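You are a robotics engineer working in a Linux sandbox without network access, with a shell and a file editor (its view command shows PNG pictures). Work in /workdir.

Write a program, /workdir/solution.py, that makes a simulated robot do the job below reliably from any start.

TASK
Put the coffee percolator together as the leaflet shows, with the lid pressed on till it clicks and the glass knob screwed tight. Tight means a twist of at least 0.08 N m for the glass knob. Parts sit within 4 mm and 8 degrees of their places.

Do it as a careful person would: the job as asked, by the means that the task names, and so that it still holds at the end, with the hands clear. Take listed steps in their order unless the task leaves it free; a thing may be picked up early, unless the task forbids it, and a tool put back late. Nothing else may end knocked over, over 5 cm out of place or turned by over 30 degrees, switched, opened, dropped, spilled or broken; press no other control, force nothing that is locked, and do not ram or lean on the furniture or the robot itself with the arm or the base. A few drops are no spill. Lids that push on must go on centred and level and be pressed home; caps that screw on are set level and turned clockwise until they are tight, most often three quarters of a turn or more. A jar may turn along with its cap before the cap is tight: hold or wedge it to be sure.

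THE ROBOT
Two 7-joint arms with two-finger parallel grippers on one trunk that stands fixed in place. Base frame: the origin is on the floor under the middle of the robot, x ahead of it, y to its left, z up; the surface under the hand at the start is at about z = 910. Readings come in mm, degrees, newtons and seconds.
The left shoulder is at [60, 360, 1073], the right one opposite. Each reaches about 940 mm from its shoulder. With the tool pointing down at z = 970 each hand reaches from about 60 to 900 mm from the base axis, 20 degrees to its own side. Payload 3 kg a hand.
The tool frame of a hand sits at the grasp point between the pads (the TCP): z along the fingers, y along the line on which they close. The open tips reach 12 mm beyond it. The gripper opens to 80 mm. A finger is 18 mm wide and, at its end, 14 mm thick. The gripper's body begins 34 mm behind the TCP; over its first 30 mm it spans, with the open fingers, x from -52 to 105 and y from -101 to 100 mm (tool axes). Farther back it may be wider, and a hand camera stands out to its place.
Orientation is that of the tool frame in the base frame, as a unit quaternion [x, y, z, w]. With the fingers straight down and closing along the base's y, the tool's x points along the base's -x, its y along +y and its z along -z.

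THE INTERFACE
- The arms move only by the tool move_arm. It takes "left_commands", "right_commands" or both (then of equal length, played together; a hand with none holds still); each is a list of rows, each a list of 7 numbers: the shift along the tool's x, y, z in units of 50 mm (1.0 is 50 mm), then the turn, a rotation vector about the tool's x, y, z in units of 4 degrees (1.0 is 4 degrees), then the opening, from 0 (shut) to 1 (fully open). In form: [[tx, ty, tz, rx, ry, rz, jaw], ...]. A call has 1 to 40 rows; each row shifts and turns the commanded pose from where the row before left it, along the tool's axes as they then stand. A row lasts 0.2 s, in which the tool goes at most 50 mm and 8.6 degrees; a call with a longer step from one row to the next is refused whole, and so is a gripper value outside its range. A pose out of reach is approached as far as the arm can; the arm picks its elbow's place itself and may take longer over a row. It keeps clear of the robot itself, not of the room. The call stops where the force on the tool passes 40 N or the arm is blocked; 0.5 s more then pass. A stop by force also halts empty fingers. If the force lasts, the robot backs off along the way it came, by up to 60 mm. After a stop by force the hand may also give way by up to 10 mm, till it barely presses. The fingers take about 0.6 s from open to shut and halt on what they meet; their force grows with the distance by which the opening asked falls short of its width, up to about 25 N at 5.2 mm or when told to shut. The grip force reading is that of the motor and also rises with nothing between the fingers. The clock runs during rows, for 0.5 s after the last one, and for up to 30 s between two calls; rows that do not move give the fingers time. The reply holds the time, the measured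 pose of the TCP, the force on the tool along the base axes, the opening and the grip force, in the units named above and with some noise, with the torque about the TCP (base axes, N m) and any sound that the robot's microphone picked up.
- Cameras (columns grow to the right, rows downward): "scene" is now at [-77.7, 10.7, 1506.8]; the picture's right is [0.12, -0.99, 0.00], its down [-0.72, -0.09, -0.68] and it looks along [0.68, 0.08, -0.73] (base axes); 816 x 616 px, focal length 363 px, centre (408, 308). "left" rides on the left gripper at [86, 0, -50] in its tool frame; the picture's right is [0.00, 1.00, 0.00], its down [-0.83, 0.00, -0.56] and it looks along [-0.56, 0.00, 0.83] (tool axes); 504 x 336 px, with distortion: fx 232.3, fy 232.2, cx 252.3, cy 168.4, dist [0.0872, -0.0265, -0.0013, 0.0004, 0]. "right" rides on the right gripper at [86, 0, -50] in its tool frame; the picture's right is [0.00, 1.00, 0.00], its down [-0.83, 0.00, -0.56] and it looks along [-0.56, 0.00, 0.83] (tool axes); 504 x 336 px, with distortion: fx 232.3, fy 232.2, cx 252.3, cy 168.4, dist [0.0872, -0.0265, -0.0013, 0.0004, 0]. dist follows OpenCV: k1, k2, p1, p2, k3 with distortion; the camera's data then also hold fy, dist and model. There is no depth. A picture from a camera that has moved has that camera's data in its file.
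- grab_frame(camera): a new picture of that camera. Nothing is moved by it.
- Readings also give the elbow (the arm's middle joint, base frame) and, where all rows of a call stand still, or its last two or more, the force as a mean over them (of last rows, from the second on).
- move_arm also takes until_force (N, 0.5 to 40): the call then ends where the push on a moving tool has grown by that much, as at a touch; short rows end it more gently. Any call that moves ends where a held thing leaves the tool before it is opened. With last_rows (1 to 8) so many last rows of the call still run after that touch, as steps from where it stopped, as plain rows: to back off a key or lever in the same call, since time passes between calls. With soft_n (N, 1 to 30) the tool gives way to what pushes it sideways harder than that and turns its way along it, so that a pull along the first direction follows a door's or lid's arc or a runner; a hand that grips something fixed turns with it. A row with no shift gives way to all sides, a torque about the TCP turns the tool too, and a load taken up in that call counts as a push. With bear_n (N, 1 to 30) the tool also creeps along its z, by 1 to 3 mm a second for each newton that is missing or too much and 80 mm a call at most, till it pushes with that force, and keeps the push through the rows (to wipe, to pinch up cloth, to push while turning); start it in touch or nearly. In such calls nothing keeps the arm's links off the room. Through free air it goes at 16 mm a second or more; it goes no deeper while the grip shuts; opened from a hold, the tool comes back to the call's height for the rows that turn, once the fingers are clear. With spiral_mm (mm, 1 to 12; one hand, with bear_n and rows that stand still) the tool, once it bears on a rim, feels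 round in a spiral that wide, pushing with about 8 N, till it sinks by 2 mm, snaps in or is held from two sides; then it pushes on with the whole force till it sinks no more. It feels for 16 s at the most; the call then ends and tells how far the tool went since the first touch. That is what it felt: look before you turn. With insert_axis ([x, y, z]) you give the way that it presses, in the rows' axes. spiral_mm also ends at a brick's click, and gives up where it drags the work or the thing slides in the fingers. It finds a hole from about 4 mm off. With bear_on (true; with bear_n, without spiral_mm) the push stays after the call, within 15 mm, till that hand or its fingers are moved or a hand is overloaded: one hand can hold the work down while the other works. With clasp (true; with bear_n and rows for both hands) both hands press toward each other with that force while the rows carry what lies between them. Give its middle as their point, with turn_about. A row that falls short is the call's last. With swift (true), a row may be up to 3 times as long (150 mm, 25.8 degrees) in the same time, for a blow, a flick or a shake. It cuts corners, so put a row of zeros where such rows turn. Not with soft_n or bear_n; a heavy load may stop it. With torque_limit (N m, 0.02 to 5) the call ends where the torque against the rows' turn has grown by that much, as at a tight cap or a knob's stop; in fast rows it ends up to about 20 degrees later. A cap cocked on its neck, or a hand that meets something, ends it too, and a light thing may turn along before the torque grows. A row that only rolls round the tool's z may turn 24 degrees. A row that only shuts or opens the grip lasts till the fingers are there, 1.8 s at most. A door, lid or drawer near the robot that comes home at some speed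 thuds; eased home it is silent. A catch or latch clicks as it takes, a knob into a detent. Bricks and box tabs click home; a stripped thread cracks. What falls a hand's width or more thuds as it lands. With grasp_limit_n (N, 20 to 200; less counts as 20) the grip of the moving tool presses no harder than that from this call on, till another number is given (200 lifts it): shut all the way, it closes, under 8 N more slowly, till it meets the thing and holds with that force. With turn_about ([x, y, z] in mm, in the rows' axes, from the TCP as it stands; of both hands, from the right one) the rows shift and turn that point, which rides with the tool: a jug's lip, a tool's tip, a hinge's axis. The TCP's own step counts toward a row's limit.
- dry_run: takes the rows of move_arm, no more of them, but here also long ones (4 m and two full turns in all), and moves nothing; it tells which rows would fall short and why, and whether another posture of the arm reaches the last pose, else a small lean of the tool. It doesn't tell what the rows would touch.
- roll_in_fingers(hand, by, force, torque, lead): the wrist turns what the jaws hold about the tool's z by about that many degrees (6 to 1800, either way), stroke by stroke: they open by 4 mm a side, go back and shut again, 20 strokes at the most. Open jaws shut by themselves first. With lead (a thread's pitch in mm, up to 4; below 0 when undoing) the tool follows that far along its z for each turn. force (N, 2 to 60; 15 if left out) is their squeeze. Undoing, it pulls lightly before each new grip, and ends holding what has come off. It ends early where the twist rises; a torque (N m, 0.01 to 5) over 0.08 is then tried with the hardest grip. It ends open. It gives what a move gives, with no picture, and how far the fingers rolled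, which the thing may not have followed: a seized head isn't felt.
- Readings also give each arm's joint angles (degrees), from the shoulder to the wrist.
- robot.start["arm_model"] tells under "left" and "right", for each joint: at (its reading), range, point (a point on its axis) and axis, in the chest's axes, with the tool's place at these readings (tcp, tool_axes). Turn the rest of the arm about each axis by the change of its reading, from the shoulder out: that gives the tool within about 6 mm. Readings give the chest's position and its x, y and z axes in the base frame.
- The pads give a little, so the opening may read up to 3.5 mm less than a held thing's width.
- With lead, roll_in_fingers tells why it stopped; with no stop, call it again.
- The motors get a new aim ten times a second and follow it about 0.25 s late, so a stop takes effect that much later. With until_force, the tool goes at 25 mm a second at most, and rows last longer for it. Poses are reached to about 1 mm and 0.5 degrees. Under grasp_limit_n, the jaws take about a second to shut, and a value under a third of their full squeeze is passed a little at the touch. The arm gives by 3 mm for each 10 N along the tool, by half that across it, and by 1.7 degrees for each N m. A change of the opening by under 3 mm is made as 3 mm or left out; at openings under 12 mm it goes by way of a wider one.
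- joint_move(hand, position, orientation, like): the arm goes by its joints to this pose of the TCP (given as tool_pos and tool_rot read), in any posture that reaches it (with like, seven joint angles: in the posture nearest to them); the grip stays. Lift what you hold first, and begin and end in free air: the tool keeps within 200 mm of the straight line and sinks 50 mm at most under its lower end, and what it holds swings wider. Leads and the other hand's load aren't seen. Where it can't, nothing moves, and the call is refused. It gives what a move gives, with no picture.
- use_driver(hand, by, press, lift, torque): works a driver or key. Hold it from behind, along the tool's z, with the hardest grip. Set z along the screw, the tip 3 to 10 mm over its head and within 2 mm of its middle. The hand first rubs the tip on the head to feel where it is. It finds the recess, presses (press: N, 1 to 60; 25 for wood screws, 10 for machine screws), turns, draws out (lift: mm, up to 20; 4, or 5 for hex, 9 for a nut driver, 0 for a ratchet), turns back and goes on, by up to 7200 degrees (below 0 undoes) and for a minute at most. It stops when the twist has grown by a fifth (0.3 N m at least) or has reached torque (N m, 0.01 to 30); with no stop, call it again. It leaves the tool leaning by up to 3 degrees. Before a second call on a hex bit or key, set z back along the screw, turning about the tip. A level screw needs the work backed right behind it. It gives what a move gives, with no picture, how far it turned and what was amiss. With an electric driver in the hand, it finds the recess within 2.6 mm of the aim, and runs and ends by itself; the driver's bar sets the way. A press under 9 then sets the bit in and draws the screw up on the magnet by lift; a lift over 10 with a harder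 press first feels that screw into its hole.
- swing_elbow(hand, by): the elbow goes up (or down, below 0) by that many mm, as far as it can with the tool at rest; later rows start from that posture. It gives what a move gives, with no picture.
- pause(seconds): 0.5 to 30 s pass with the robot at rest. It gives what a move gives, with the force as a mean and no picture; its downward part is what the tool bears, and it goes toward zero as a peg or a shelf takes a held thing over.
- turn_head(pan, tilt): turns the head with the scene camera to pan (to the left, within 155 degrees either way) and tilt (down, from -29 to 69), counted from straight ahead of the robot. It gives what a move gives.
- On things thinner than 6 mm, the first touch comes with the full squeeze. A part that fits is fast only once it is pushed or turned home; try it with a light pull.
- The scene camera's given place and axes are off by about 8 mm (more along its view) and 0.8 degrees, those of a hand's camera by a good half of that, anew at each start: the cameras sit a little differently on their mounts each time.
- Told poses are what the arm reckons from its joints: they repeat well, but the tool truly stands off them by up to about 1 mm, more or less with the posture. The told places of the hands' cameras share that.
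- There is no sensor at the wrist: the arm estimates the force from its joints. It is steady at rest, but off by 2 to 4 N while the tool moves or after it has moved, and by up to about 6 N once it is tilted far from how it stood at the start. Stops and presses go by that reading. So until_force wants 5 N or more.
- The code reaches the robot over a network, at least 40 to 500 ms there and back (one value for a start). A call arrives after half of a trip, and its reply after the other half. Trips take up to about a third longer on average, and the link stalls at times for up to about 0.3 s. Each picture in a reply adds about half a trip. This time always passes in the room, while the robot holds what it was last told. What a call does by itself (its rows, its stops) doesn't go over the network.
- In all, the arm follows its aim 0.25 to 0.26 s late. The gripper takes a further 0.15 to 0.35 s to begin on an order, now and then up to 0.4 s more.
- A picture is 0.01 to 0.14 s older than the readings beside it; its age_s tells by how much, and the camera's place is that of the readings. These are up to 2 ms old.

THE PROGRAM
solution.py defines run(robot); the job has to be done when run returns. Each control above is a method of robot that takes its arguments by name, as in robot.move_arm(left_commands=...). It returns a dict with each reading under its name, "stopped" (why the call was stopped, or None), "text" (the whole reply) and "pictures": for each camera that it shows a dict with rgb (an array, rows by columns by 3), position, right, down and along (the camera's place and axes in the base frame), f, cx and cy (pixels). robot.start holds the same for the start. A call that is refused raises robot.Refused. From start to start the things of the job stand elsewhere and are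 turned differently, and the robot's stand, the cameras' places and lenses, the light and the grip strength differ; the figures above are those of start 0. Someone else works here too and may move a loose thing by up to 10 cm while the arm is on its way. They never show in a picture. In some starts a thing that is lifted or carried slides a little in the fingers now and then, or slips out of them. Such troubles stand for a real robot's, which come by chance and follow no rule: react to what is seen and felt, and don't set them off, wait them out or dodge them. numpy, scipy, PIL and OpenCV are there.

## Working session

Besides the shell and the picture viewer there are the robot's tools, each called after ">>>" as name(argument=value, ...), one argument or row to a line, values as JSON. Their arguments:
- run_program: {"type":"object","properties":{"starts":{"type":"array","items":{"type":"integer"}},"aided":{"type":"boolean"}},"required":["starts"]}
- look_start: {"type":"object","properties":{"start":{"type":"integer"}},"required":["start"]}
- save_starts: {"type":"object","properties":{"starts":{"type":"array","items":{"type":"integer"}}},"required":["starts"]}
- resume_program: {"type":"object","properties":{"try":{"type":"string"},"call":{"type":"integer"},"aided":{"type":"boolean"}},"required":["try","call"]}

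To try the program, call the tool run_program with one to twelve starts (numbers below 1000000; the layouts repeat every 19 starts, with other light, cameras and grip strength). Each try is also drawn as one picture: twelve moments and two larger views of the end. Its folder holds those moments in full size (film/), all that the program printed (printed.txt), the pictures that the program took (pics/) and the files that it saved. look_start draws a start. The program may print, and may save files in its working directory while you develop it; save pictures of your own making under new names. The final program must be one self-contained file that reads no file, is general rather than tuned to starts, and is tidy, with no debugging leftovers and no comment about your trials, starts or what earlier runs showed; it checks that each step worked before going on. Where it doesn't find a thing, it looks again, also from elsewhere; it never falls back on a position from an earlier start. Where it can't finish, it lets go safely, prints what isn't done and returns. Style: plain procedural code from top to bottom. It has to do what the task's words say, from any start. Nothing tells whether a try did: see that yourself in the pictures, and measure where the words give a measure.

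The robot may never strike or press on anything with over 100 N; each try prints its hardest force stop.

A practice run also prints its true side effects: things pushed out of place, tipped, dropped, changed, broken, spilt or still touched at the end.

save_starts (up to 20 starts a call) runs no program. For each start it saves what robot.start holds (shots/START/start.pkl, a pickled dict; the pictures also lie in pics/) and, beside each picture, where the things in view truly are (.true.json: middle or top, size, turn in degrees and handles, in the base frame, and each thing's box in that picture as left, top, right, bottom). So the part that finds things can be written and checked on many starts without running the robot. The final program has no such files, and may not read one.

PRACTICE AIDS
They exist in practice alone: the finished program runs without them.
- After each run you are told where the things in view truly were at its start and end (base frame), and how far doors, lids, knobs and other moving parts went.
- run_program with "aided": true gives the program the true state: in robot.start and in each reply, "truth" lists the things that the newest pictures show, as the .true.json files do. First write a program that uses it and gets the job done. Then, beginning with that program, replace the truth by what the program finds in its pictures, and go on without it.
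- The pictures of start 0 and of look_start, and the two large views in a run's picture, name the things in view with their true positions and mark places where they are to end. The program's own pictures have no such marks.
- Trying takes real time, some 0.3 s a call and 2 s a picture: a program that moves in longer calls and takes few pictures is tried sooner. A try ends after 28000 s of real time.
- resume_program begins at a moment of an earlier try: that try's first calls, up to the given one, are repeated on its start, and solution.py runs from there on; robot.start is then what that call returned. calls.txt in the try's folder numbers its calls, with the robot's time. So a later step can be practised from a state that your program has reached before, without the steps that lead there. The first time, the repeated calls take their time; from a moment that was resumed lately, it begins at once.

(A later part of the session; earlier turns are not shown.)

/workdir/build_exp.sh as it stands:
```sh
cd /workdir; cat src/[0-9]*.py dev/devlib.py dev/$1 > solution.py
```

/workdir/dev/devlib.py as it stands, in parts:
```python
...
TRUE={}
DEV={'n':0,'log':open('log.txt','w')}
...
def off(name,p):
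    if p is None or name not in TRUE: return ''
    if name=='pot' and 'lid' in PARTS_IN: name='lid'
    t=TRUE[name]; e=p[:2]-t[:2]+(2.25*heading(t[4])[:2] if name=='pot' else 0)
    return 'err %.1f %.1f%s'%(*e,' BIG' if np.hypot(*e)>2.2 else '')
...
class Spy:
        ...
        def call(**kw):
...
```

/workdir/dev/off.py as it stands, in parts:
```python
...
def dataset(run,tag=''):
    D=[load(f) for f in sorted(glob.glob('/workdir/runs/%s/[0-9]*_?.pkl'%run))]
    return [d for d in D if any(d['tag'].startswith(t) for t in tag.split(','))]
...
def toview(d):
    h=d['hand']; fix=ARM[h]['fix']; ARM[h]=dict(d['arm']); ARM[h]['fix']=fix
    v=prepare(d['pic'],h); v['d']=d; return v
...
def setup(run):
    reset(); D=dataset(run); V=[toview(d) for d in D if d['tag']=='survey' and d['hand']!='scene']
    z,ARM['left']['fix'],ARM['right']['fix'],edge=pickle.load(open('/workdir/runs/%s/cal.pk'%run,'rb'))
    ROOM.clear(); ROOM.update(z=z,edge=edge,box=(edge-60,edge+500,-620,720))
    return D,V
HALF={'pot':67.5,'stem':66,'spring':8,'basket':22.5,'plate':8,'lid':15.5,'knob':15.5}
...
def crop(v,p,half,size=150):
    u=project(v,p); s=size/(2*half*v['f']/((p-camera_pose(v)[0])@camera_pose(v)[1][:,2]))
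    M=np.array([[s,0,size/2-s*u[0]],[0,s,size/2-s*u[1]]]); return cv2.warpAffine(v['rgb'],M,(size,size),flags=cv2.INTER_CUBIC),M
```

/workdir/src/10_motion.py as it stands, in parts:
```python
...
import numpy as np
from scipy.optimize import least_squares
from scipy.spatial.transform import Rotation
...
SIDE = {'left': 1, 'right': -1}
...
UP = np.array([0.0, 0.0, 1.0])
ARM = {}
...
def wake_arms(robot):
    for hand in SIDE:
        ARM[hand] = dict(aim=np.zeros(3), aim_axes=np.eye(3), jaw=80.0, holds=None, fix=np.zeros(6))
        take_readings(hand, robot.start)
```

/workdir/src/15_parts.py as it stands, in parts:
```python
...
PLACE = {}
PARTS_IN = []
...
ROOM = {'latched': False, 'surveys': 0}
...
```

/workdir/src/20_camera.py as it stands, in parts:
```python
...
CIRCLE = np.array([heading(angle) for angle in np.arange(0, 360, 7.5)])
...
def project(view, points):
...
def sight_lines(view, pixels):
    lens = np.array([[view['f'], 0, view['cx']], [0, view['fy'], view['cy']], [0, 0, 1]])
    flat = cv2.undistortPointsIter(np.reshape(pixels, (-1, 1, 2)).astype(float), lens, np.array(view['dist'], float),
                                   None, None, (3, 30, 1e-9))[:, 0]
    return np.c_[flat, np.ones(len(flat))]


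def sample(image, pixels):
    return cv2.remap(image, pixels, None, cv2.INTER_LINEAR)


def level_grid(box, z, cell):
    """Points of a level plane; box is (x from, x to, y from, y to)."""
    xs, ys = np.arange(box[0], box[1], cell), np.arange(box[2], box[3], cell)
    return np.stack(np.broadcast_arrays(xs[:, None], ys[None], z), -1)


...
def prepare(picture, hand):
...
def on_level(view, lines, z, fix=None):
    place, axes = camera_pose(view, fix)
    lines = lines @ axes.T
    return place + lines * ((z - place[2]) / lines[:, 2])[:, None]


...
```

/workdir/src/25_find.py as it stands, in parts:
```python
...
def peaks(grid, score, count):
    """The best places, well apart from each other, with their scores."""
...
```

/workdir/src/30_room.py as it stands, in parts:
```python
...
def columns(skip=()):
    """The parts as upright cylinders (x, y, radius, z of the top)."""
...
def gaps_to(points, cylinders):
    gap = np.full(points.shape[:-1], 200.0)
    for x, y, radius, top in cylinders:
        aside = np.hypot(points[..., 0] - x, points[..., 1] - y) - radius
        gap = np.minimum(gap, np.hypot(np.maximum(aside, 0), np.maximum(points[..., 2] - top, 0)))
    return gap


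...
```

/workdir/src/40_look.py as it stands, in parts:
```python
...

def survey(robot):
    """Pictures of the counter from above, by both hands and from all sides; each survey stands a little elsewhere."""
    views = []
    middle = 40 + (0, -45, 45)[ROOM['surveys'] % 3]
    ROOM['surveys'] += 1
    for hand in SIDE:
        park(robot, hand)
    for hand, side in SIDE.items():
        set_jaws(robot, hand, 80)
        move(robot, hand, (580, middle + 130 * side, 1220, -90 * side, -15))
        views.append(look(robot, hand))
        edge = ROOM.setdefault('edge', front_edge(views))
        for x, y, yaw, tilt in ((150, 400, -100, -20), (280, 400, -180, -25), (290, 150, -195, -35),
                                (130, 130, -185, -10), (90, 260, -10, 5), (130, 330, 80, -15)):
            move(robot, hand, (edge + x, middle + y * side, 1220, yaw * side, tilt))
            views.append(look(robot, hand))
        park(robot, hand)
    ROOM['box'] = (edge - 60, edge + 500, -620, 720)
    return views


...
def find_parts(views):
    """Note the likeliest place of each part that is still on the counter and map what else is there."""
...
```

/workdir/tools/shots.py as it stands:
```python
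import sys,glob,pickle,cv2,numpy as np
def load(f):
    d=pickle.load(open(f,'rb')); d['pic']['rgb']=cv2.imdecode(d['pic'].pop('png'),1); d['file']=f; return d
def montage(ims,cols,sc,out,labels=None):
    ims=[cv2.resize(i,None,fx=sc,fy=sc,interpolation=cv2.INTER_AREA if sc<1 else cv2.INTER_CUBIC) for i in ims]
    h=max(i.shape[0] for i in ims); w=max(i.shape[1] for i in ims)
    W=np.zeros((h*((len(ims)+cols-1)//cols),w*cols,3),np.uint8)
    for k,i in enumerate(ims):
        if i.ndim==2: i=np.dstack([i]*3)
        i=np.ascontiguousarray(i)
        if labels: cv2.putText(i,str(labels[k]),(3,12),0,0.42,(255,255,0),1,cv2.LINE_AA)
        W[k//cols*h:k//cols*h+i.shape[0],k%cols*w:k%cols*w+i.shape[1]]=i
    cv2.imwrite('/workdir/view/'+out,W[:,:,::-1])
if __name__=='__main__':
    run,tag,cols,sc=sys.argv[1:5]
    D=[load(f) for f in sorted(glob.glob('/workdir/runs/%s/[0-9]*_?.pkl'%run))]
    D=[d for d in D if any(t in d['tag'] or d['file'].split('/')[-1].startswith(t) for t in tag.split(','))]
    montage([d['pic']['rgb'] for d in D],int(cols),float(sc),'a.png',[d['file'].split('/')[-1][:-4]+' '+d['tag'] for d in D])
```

```bash
cd /workdir && sed -n 1,45p dev/off.py; grep -n "thud" runs/027_start109/log.txt | cut -c1-110; python - <<'EOF'
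import pickle,glob
f=sorted(glob.glob('shots/*/start.pkl'))[0]
d=pickle.load(open(f,'rb'))
m=d['arm_model']['left']
print([j['range'] for j in (m['joints'] if 'joints' in m else m)] if not isinstance(m,dict) or 'joints' in m else m.keys())
EOF
```

```text
import sys,glob,time,os
sys.path.insert(0,'/workdir/tools')
from shots import *
for f in sorted(glob.glob('/workdir/src/[0-9]*.py')): exec(compile(open(f).read(),f,'exec'))
np.set_printoptions(precision=2,suppress=True,linewidth=170)
def dataset(run,tag=''):
    D=[load(f) for f in sorted(glob.glob('/workdir/runs/%s/[0-9]*_?.pkl'%run))]
    return [d for d in D if any(d['tag'].startswith(t) for t in tag.split(','))]
def reset():
    for h in SIDE: ARM[h]=dict(fix=np.zeros(6),holds=None)
def toview(d):
    h=d['hand']; fix=ARM[h]['fix']; ARM[h]=dict(d['arm']); ARM[h]['fix']=fix
    v=prepare(d['pic'],h); v['d']=d; return v
def log(*a): pass
def setup(run):
    reset(); D=dataset(run); V=[toview(d) for d in D if d['tag']=='survey' and d['hand']!='scene']
    z,ARM['left']['fix'],ARM['right']['fix'],edge=pickle.load(open('/workdir/runs/%s/cal.pk'%run,'rb'))
    ROOM.clear(); ROOM.update(z=z,edge=edge,box=(edge-60,edge+500,-620,720))
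    return D,V
HALF={'pot':67.5,'stem':66,'spring':8,'basket':22.5,'plate':8,'lid':15.5,'knob':15.5}
def tfoot(T,name):
    t=T[name]; p=np.array([t[0],t[1],t[2]-HALF[name]],float)
    if p[2]<912: p[2]=ROOM['z']
    if name=='pot': p-=2.25*heading(t[4])
    return p
def truth_place(T):
    PLACE.clear()
    for n in PARTS: PLACE[n]=tfoot(T,n)
    ROOM['handle']=T['pot'][4]
RUNS=[r.split('/')[-2] for r in sorted(glob.glob('/workdir/runs/0*/cal.pk')) if r.split('/')[-2]>='012']
def crop(v,p,half,size=150):
    u=project(v,p); s=size/(2*half*v['f']/((p-camera_pose(v)[0])@camera_pose(v)[1][:,2]))
    M=np.array([[s,0,size/2-s*u[0]],[0,s,size/2-s*u[1]]]); return cv2.warpAffine(v['rgb'],M,(size,size),flags=cv2.INTER_CUBIC),M
dict_keys(['at', 'range', 'point', 'axis', 'slides', 'tcp', 'tool_axes'])
```

```bash
cd /workdir && python - <<'EOF'
import pickle,glob
d=pickle.load(open(sorted(glob.glob('shots/*/start.pkl'))[0],'rb'))
print(d['arm_model']['left']['range'])
EOF
grep -n "left the tool" runs/027_start109/log.txt | cut -c1-130
python - <<'EOF'
s=open('/workdir/src/40_look.py').read()
s=s.replace('''def survey(robot):
    """Pictures of the counter from above, by both hands and from all sides; each survey stands a little elsewhere."""
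    views = []
    middle = 40 + (0, -45, 45)[ROOM['surveys'] % 3]
    ROOM['surveys'] += 1
''','''def survey(robot, middle=40):
    """Pictures of the counter from above, by both hands and from all sides of this y."""
    views = []
''')
open('/workdir/src/40_look.py','w').write(s)
s=open('/workdir/dev/devlib.py').read()
s+='''
def restore(robot,run,call):
    """State of an earlier try at this call."""
    import glob
    path='/workdir/runs/%s/'%run; D=[]
    for f in sorted(glob.glob(path+'[0-9]*_?.pkl')):
        if int(f.split('/')[-1][:3])<=call: D.append(pickle.load(open(f,'rb')))
    z,lf,rf,edge=pickle.load(open(path+'cal.pk','rb')); ROOM.update(z=z,edge=edge,box=(edge-60,edge+500,-620,720))
    pickle.dump((z,lf,rf,edge),open('cal.pk','wb'))
    views=[]
    for d in D[:14]:
        ARM[d['hand']]=dict(d['arm'],fix={'left':lf,'right':rf}[d['hand']])
        views.append(prepare(dict(d['pic'],rgb=cv2.imdecode(d['pic']['png'],1)),d['hand']))
    find_parts(views); ROOM['first']=views; ROOM['stood']=columns()
    d=D[-1]; PLACE.clear(); PLACE.update(d['PLACE']); PARTS_IN[:]=d['IN']; TRUE.update(d['TRUE'])
    ROOM['handle']=TRUE['pot'][4]; ROOM['handle_seen_at']=PLACE['pot']; ROOM['latched']='knob' in PARTS_IN
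    wake_arms(robot); ARM['left']['fix']=lf; ARM['right']['fix']=rf
    for h in SIDE: ARM[h]['jaw']=ARM[h]['width']
'''
open('/workdir/dev/devlib.py','w').write(s)
EOF
cat > dev/x6.py <<'EOF'
def run(robot):
    robot=Spy(robot); y=robot.start['left_tool_pos'][1]
    restore(robot,*(('026_start103',77) if abs(y-219)<2 else ('027_start108',44) if abs(y-346)<2 else ('027_start109',44)))
    survey(robot)
EOF
sh build_exp.sh x6.py
```

```text
[[-164.0, 164.0], [-99.0, 99.0], [-164.0, 164.0], [6.0, 174.0], [-164.0, 164.0], [-33.0, 179.0], [-209.0, 119.0]]
58:44 move l [669.3, 307.7, 1100.7] y-35 t-0.1 r-0.0 F [0.2, 0.2, -0.1] Tz 0.11 w 0.0 t 120.4  ['stopped in row 4 (left hand): the
```

>>> resume_program(
  try="027_start108",
  call=44,
  aided=true,
)

```text
start 108: the program ran to its end; ended at 215 s after 33 calls; force stops 0; side effects: none; picture: runs/028_start108/film.png
truly, at the start (base frame, mm): percolator pot middle [637.0, 219.0, 977.0], turned -84.0 degrees; pump stem middle [661.0, 385.0, 976.0], turned 28.0 degrees; basket spring middle [531.0, 295.0, 918.0], turned -144.0 degrees; coffee basket middle [544.0, 430.0, 933.0], turned -124.0 degrees; spreader plate middle [573.0, 2.0, 918.0], turned 177.0 degrees; percolator lid middle [552.0, -124.0, 925.0], turned -43.0 degrees; glass knob middle [517.0, 81.0, 925.0], turned 20.0 degrees; tuesday lid of the morning pill organizer middle [745.0, 356.0, 936.0], turned to -0.0 degrees (shut 0.0, open 110.0); wednesday lid of the morning pill organizer middle [745.0, 320.0, 936.0], turned to -0.0 degrees (shut 0.0, open 110.0); monday lid of the morning pill organizer middle [745.0, 392.0, 936.0], turned to -0.0 degrees (shut 0.0, open 110.0); thursday lid of the morning pill organizer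 middle [745.0, 284.0, 936.0], turned to -0.0 degrees (shut 0.0, open 110.0); sunday lid of the morning pill organizer middle [745.0, 428.0, 936.0], turned to -0.0 degrees (shut 0.0, open 110.0); friday lid of the morning pill organizer middle [745.0, 248.0, 936.0], turned to -0.0 degrees (shut 0.0, open 110.0); morning pill organizer middle [750.0, 320.0, 922.0], turned -90.0 degrees; saturday lid of the morning pill organizer middle [745.0, 212.0, 936.0], turned to -0.0 degrees (shut 0.0, open 110.0); thermometer button middle [740.0, 64.0, 933.0], slid to -0.0 (shut 0.0, open 4.0)
truly, at the end (base frame, mm): percolator pot middle [637.0, 219.0, 977.0], turned -84.0 degrees; pump stem middle [762.0, 396.0, 950.0], turned -41.0 degrees; basket spring middle [531.0, 295.0, 918.0], turned -144.0 degrees; coffee basket middle [544.0, 430.0, 933.0], turned -124.0 degrees; spreader plate middle [573.0, 2.0, 918.0], turned 177.0 degrees; percolator lid middle [552.0, -124.0, 925.0], turned -43.0 degrees; glass knob middle [517.0, 81.0, 925.0], turned 20.0 degrees; salad plate middle [545.0, -560.0, 921.0], turned -90.0 degrees
truly, parts that move: tuesday lid of the morning pill organizer turns from 0 (shut) to 110 (open) degrees: -0 at the start, -0 to -0 on the way, -0 at the end; wednesday lid of the morning pill organizer turns from 0 (shut) to 110 (open) degrees: -0 at the start, -0 to -0 on the way, -0 at the end; monday lid of the morning pill organizer turns from 0 (shut) to 110 (open) degrees: -0 at the start, -0 to -0 on the way, -0 at the end; thursday lid of the morning pill organizer turns from 0 (shut) to 110 (open) degrees: -0 at the start, -0 to -0 on the way, -0 at the end; sunday lid of the morning pill organizer turns from 0 (shut) to 110 (open)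 degrees: -0 at the start, -0 to -0 on the way, -0 at the end; friday lid of the morning pill organizer turns from 0 (shut) to 110 (open) degrees: -0 at the start, -0 to -0 on the way, -0 at the end; saturday lid of the morning pill organizer turns from 0 (shut) to 110 (open) degrees: -0 at the start, -0 to -0 on the way, -0 at the end; thermometer button slides from 0 (shut) to 4 (open) mm: -0 at the start, -0 to -0 on the way, -0 at the end
```

>>> resume_program(
  try="026_start103",
  call=77,
  aided=true,
)

```text
start 103: the program ran to its end; ended at 284 s after 33 calls; force stops 0; side effects: none; picture: runs/029_start103/film.png
truly, at the start (base frame, mm): percolator pot middle [754.0, 47.0, 977.0], turned 6.0 degrees; pump stem middle [658.0, 221.0, 976.0], turned 76.0 degrees; basket spring middle [732.0, 154.0, 918.0], turned -173.0 degrees; coffee basket middle [778.0, 229.0, 933.0], turned -81.0 degrees; spreader plate middle [779.0, -101.0, 918.0], turned 15.0 degrees; percolator lid middle [767.0, -266.0, 925.0], turned 62.0 degrees; glass knob middle [658.0, -243.0, 925.0], turned 78.0 degrees
truly, at the end (base frame, mm): percolator pot middle [662.0, 22.0, 977.0], turned 6.0 degrees; pump stem middle [761.0, 174.0, 926.0], turned 64.0 degrees; basket spring middle [732.0, 154.0, 918.0], turned -173.0 degrees; coffee basket middle [778.0, 229.0, 933.0], turned -81.0 degrees; spreader plate middle [779.0, -101.0, 918.0], turned 15.0 degrees; percolator lid middle [767.0, -266.0, 925.0], turned 62.0 degrees; glass knob middle [658.0, -243.0, 925.0], turned 78.0 degrees
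truly, parts that move: wednesday lid of the morning pill organizer turns from 0 (shut) to 110 (open) degrees: -0 at the start, -0 to -0 on the way, -0 at the end; tuesday lid of the morning pill organizer turns from 0 (shut) to 110 (open) degrees: -0 at the start, -0 to -0 on the way, -0 at the end; thursday lid of the morning pill organizer turns from 0 (shut) to 110 (open) degrees: -0 at the start, -0 to -0 on the way, -0 at the end; monday lid of the morning pill organizer turns from 0 (shut) to 110 (open) degrees: -0 at the start, -0 to -0 on the way, -0 at the end; friday lid of the morning pill organizer turns from 0 (shut) to 110 (open) degrees: -0 at the start, -0 to -0 on the way, -0 at the end; sunday lid of the morning pill organizer turns from 0 (shut) to 110 (open) degrees: -0 at the start, -0 to -0 on the way, -0 at the end; saturday lid of the morning pill organizer turns from 0 (shut) to 110 (open) degrees: -0 at the start, -0 to -0 on the way, -0 at the end; thermometer button slides from 0 (shut) to 4 (open) mm: -0 at the start, -0 to -0 on the way, -0 at the end
```

```bash
cd /workdir && cat > src/35_fallen.py <<'EOF'


# ---------------------------------------------------------------- finding a part that has fallen over

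BODIES = {
    'stem': [(29, 1, 7), (4, 7, 132)],
    'spring': [(7, 0, 16)],
    'basket': [(35, 0, 45)],
    'plate': [(36, 0, 5), (8, 5, 16)],
    'lid': [(50, 0, 12), (16, 12, 31)],
    'knob': [(15, 1, 29)],
}
VOXEL = 3.0


def change_volume(views, known):
    """For points over the counter, apart from the known cylinders: how far all pictures differ from the first survey."""
    pairs = [[(view, cv2.GaussianBlur(view['log'], (0, 0), 0.8)) for view in pair] for pair in zip(ROOM['first'], views)]
    layers = []
    for height in np.arange(0, 80, VOXEL):
        grid = level_grid(ROOM['box'], ROOM['z'] + height, VOXEL)
        total = seen = 0
        for (before, old), (now, new) in pairs:
            pixels = project(now, grid)
            shown = sample(now['clear'], pixels) > 0.99
            change = sample(new, pixels) - sample(old, project(before, grid))
            change = np.linalg.norm(change - np.median(change[::4, ::4][shown[::4, ::4]], 0), axis=-1)
            total, seen = total + np.log(np.clip(change / 0.3, 0.1, 1)) * shown, seen + shown
        layers.append(np.exp(total / np.maximum(seen, 1)) * (seen > 2) * (gaps_to(grid, known) > 3))
    return np.stack(layers, -1)


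def shell(name, grown):
    """Points on a part's skin, grown by this much."""
    points = []
    for radius, low, high in BODIES[name]:
        radius, low, high = radius + grown, low - grown, high + grown
        rings = [(radius, height) for height in np.linspace(low, high, 2 + int((high - low) / 10))]
        rings += [(radius * 0.55, height) for height in (low, high) if radius > 12]
        points += [out * CIRCLE[::4 if out > 12 else 12] + height * UP for out, height in rings]
    points = np.vstack(points)
    out = np.hypot(points[:, 0], points[:, 1])
    inner = [(out < radius + grown - 1) & (np.abs(points[:, 2] - (low + high) / 2) < (high - low) / 2 + grown - 1)
             for radius, low, high in BODIES[name]]
    return points[~np.any(inner, 0)]


def find_fallen(views, name):
    """The likeliest pose of a part among what has changed: (score, foot, direction of its top, lean from upright)."""
    volume = change_volume(views, ROOM['stood'] + columns(skip=[name]))
    origin = np.array([ROOM['box'][0], ROOM['box'][2], ROOM['z']])
    middle = sum(BODIES[name][0][1:]) / 2 * UP
    skins = shell(name, -2) - middle, shell(name, 7) - middle

    def misfit(values):
        axes = Rotation.from_euler('ZY', values[3:].T, degrees=True).as_matrix()
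        inside, outside = [map_coordinates(volume, ((values[:3].T[:, None] + skin @ axes.transpose(0, 2, 1) - origin)
                                                    / VOXEL).T, order=1).mean(0) for skin in skins]
        return outside - inside

    blobs = cv2.GaussianBlur(volume.mean(2), (0, 0), 2)
    fits = [differential_evolution(misfit, [(x - 25, x + 25), (y - 25, y + 25), (z, z + 60), (-200, 200), (0, 180)],
                                   popsize=30, maxiter=120, seed=0, polish=False, vectorized=True, updating='deferred')
            for (x, y, z), _ in peaks(level_grid(ROOM['box'], ROOM['z'], VOXEL), blobs, 8)]
    best = min(fits, key=lambda fit: fit.fun)
    log('fallen', name, [round(-f.fun, 2) for f in fits], best.x)  #DEV
    foot = best.x[:3] - Rotation.from_euler('ZY', best.x[3:], degrees=True).apply(middle)
    return -best.fun, foot, *best.x[3:]
EOF
sed -i 's/^from scipy.optimize import least_squares/from scipy.ndimage import map_coordinates\nfrom scipy.optimize import differential_evolution, least_squares/' src/10_motion.py
cat > dev/t30.py <<'EOF'
exec(open('/workdir/dev/off.py').read())
def log(*a): print(*a)
tiles=[]
for first,second,name in [a.split(',') for a in sys.argv[1:]]:
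    D,V=setup(first); V=V[:14]; PARTS_IN[:]=[]; _l=log; log=lambda *a:0; find_parts(V); ROOM['first']=V; ROOM['stood']=columns()
    D2=dataset(second,'survey')[-14:] if first!=second else dataset(second,'survey')[14:28]; V2=[toview(d) for d in D2]; PARTS_IN[:]=D2[0]['IN']
    sc=find_parts(V2); log=_l; t=time.time()
    s,foot,phi,th=find_fallen(V2,name); ax=Rotation.from_euler('ZY',[phi,th],degrees=True)
    print(second,'standing %.2f'%sc[name],'%.1fs'%(time.time()-t),'centre',foot+ax.apply([0,0,HALF[name]]),'lean %.0f'%th,'true',D2[-1]['TRUE'][name])
    vol=change_volume(V2,ROOM['stood']+columns(skip=[name])); im=cv2.cvtColor(np.uint8(255*vol.max(2))[::-1,::-1].copy(),cv2.COLOR_GRAY2RGB)
    row=[cv2.resize(im,(446,187))]
    c=foot+ax.apply([0,0,HALF[name]])
    for v in sorted(V2,key=lambda v:np.linalg.norm(project(v,c)-[252,150]))[:3]:
        im,M=crop(v,c,max(HALF[name]*1.4,45),187)
        for u in project(v,foot+ax.apply(shell(name,0)))@M[:,:2].T+M[:,2]: cv2.circle(im,tuple(int(x) for x in u),0,(255,0,0),-1)
        row.append(im)
    tiles.append(np.hstack(row))
cv2.imwrite('/workdir/dev/out.png',np.vstack(tiles)[...,::-1])
EOF
python dev/t30.py 027_start108,028_start108,stem 026_start103,029_start103,stem
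```

```text
fallen stem [np.float64(0.32), np.float64(0.32), np.float64(0.33), np.float64(0.32), np.float64(0.34), np.float64(0.33), np.float64(0.34), np.float64(0.32)] [717.29 381.54 925.97  17.76  95.97]
028_start108 standing 0.34 6.8s centre [776.02 400.35 919.53] lean 96 true [762.0, 396.0, 950.0, 80, -41.0]
fallen stem [np.float64(0.31), np.float64(0.31), np.float64(0.31), np.float64(0.31), np.float64(0.31), np.float64(0.31), np.float64(0.31), np.float64(0.4)] [ 867.32   39.35  925.36 -152.12   96.74]
029_start103 standing 0.26 6.4s centre [812.89  10.56 918.08] lean 97 true [761.0, 174.0, 926.0, 101, 64.0]
```

View /workdir/dev/out.png

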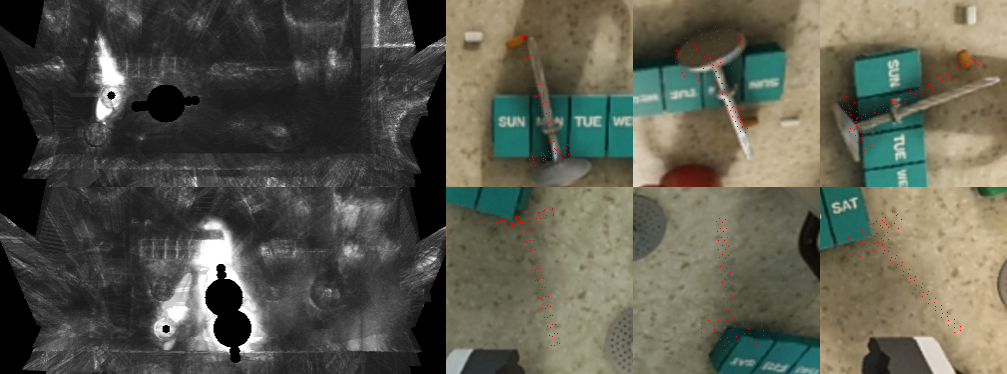

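```bash
cd /workdir && cat > src/35_fallen.py <<'EOF'


# ---------------------------------------------------------------- finding a part that has fallen over

EDGES = {
    'stem': [(28, 3)] + [(2, height) for height in range(12, 132, 6)],
    'spring': [(6, 1), (6, 8), (6, 15)],
    'basket': [(35, 44), (33, 1), (6, 42)],
    'plate': [(35, 2), (7, 15)],
    'lid': [(50, 10), (45, 1), (14, 30)],
    'knob': [(11, 1), (15, 9), (15, 21), (8, 29)],
}
VOXEL = 2.5


def new_edges(before, now):
    """Where a picture has sharp edges that an earlier one from the same pose has not."""
    old, new = [np.linalg.norm(view['slopes'], axis=-1) for view in (before, now)]
    pixels = np.stack(np.meshgrid(*[np.arange(n) for n in new.shape[::-1]]), -1)[::24, ::24]
    ground = on_level(now, sight_lines(now, pixels), ROOM['z'])
    warp = cv2.findHomography(pixels.reshape(-1, 2), project(before, ground), cv2.LMEDS)[0]
    old = cv2.warpPerspective(old, warp, new.shape[::-1], flags=cv2.INTER_LINEAR + cv2.WARP_INVERSE_MAP)
    return cv2.GaussianBlur(np.clip((new - 0.8 * cv2.dilate(old, np.ones((3, 3)))) / 0.06, 0, 1), (0, 0), 1.2)


def change_volume(views, known):
    """For points over the counter, apart from the known cylinders: how far all pictures show something new there."""
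    edges = [np.log(new_edges(*pair) + 0.15) for pair in zip(ROOM['first'], views)]
    layers = []
    for height in np.arange(0, 80, VOXEL):
        grid = level_grid(ROOM['box'], ROOM['z'] + height, VOXEL)
        total, seen = 0, 0
        for view, new in zip(views, edges):
            pixels = project(view, grid)
            shown = sample(view['clear'], pixels) > 0.99
            total, seen = total + sample(new, pixels) * shown, seen + shown
        layers.append(np.exp((total + np.log(0.15)) / (seen + 1)) * (gaps_to(grid, known) > 3))
    return np.stack(layers, -1)


def find_fallen(views, name):
    """The likeliest pose of a part among what is new: (score, foot, direction of its top, lean from upright)."""
    volume = change_volume(views, columns(skip=[name]))
    origin = np.array([ROOM['box'][0], ROOM['box'][2], ROOM['z']])
    points = np.vstack([radius * CIRCLE[::2 if radius > 12 else 6 if radius > 4 else 24] + height * UP
                        for radius, height in EDGES[name]])
    middle = points.mean(0)

    def placed(values, points):
        turned = (points - middle) @ Rotation.from_euler('ZY', values[3:].T, degrees=True).as_matrix().transpose(0, 2, 1)
        return turned + values[:3].T[:, None] - turned[..., 2].min(1)[:, None, None] * UP

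    def misfit(values):
        return -map_coordinates(volume, ((placed(values, points) - origin) / VOXEL).T, order=1).mean(0)

    blobs = cv2.GaussianBlur((volume ** 3).mean(2), (0, 0), 3)
    fits = [differential_evolution(misfit, [(x - 50, x + 50), (y - 50, y + 50), (z, z + 25), (-200, 200), (0, 180)],
                                   popsize=40, maxiter=150, tol=1e-3, seed=0, polish=False, vectorized=True, updating='deferred')
            for (x, y, z), _ in peaks(level_grid(ROOM['box'], ROOM['z'], VOXEL), blobs, 8)]
    best = min(fits, key=lambda fit: fit.fun)
    log('fallen', name, np.array([-f.fun for f in fits]) * 100, best.x)  #DEV
    axes = Rotation.from_euler('ZY', best.x[3:], degrees=True)
    return -best.fun, placed(best.x[:, None], points)[0].mean(0) - axes.apply(middle), *best.x[3:]
EOF
sed -i "s/ROOM\['stood'\]+columns/columns/; s/ax.apply(shell(name,0))/ax.apply(np.vstack([r*CIRCLE[::2]+h*UP for r,h in EDGES[name]]))/" dev/t30.py
python dev/t30.py 027_start108,028_start108,stem 026_start103,029_start103,stem
```

```text
fallen stem [50.75 50.8  50.8  50.76 50.8  50.66 42.73 50.79] [747.87 388.26 911.11  15.49  78.69]
028_start108 standing 0.34 4.3s centre [768.42 393.96 950.92] lean 79 true [762.0, 396.0, 950.0, 80, -41.0]
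fallen stem [56.98 56.97 37.9  56.98 33.89 56.97 56.97 56.98] [743.96 183.28 912.92 -23.28  98.84]
029_start103 standing 0.26 5.2s centre [763.71 174.79 930.91] lean 99 true [761.0, 174.0, 926.0, 101, 64.0]
```

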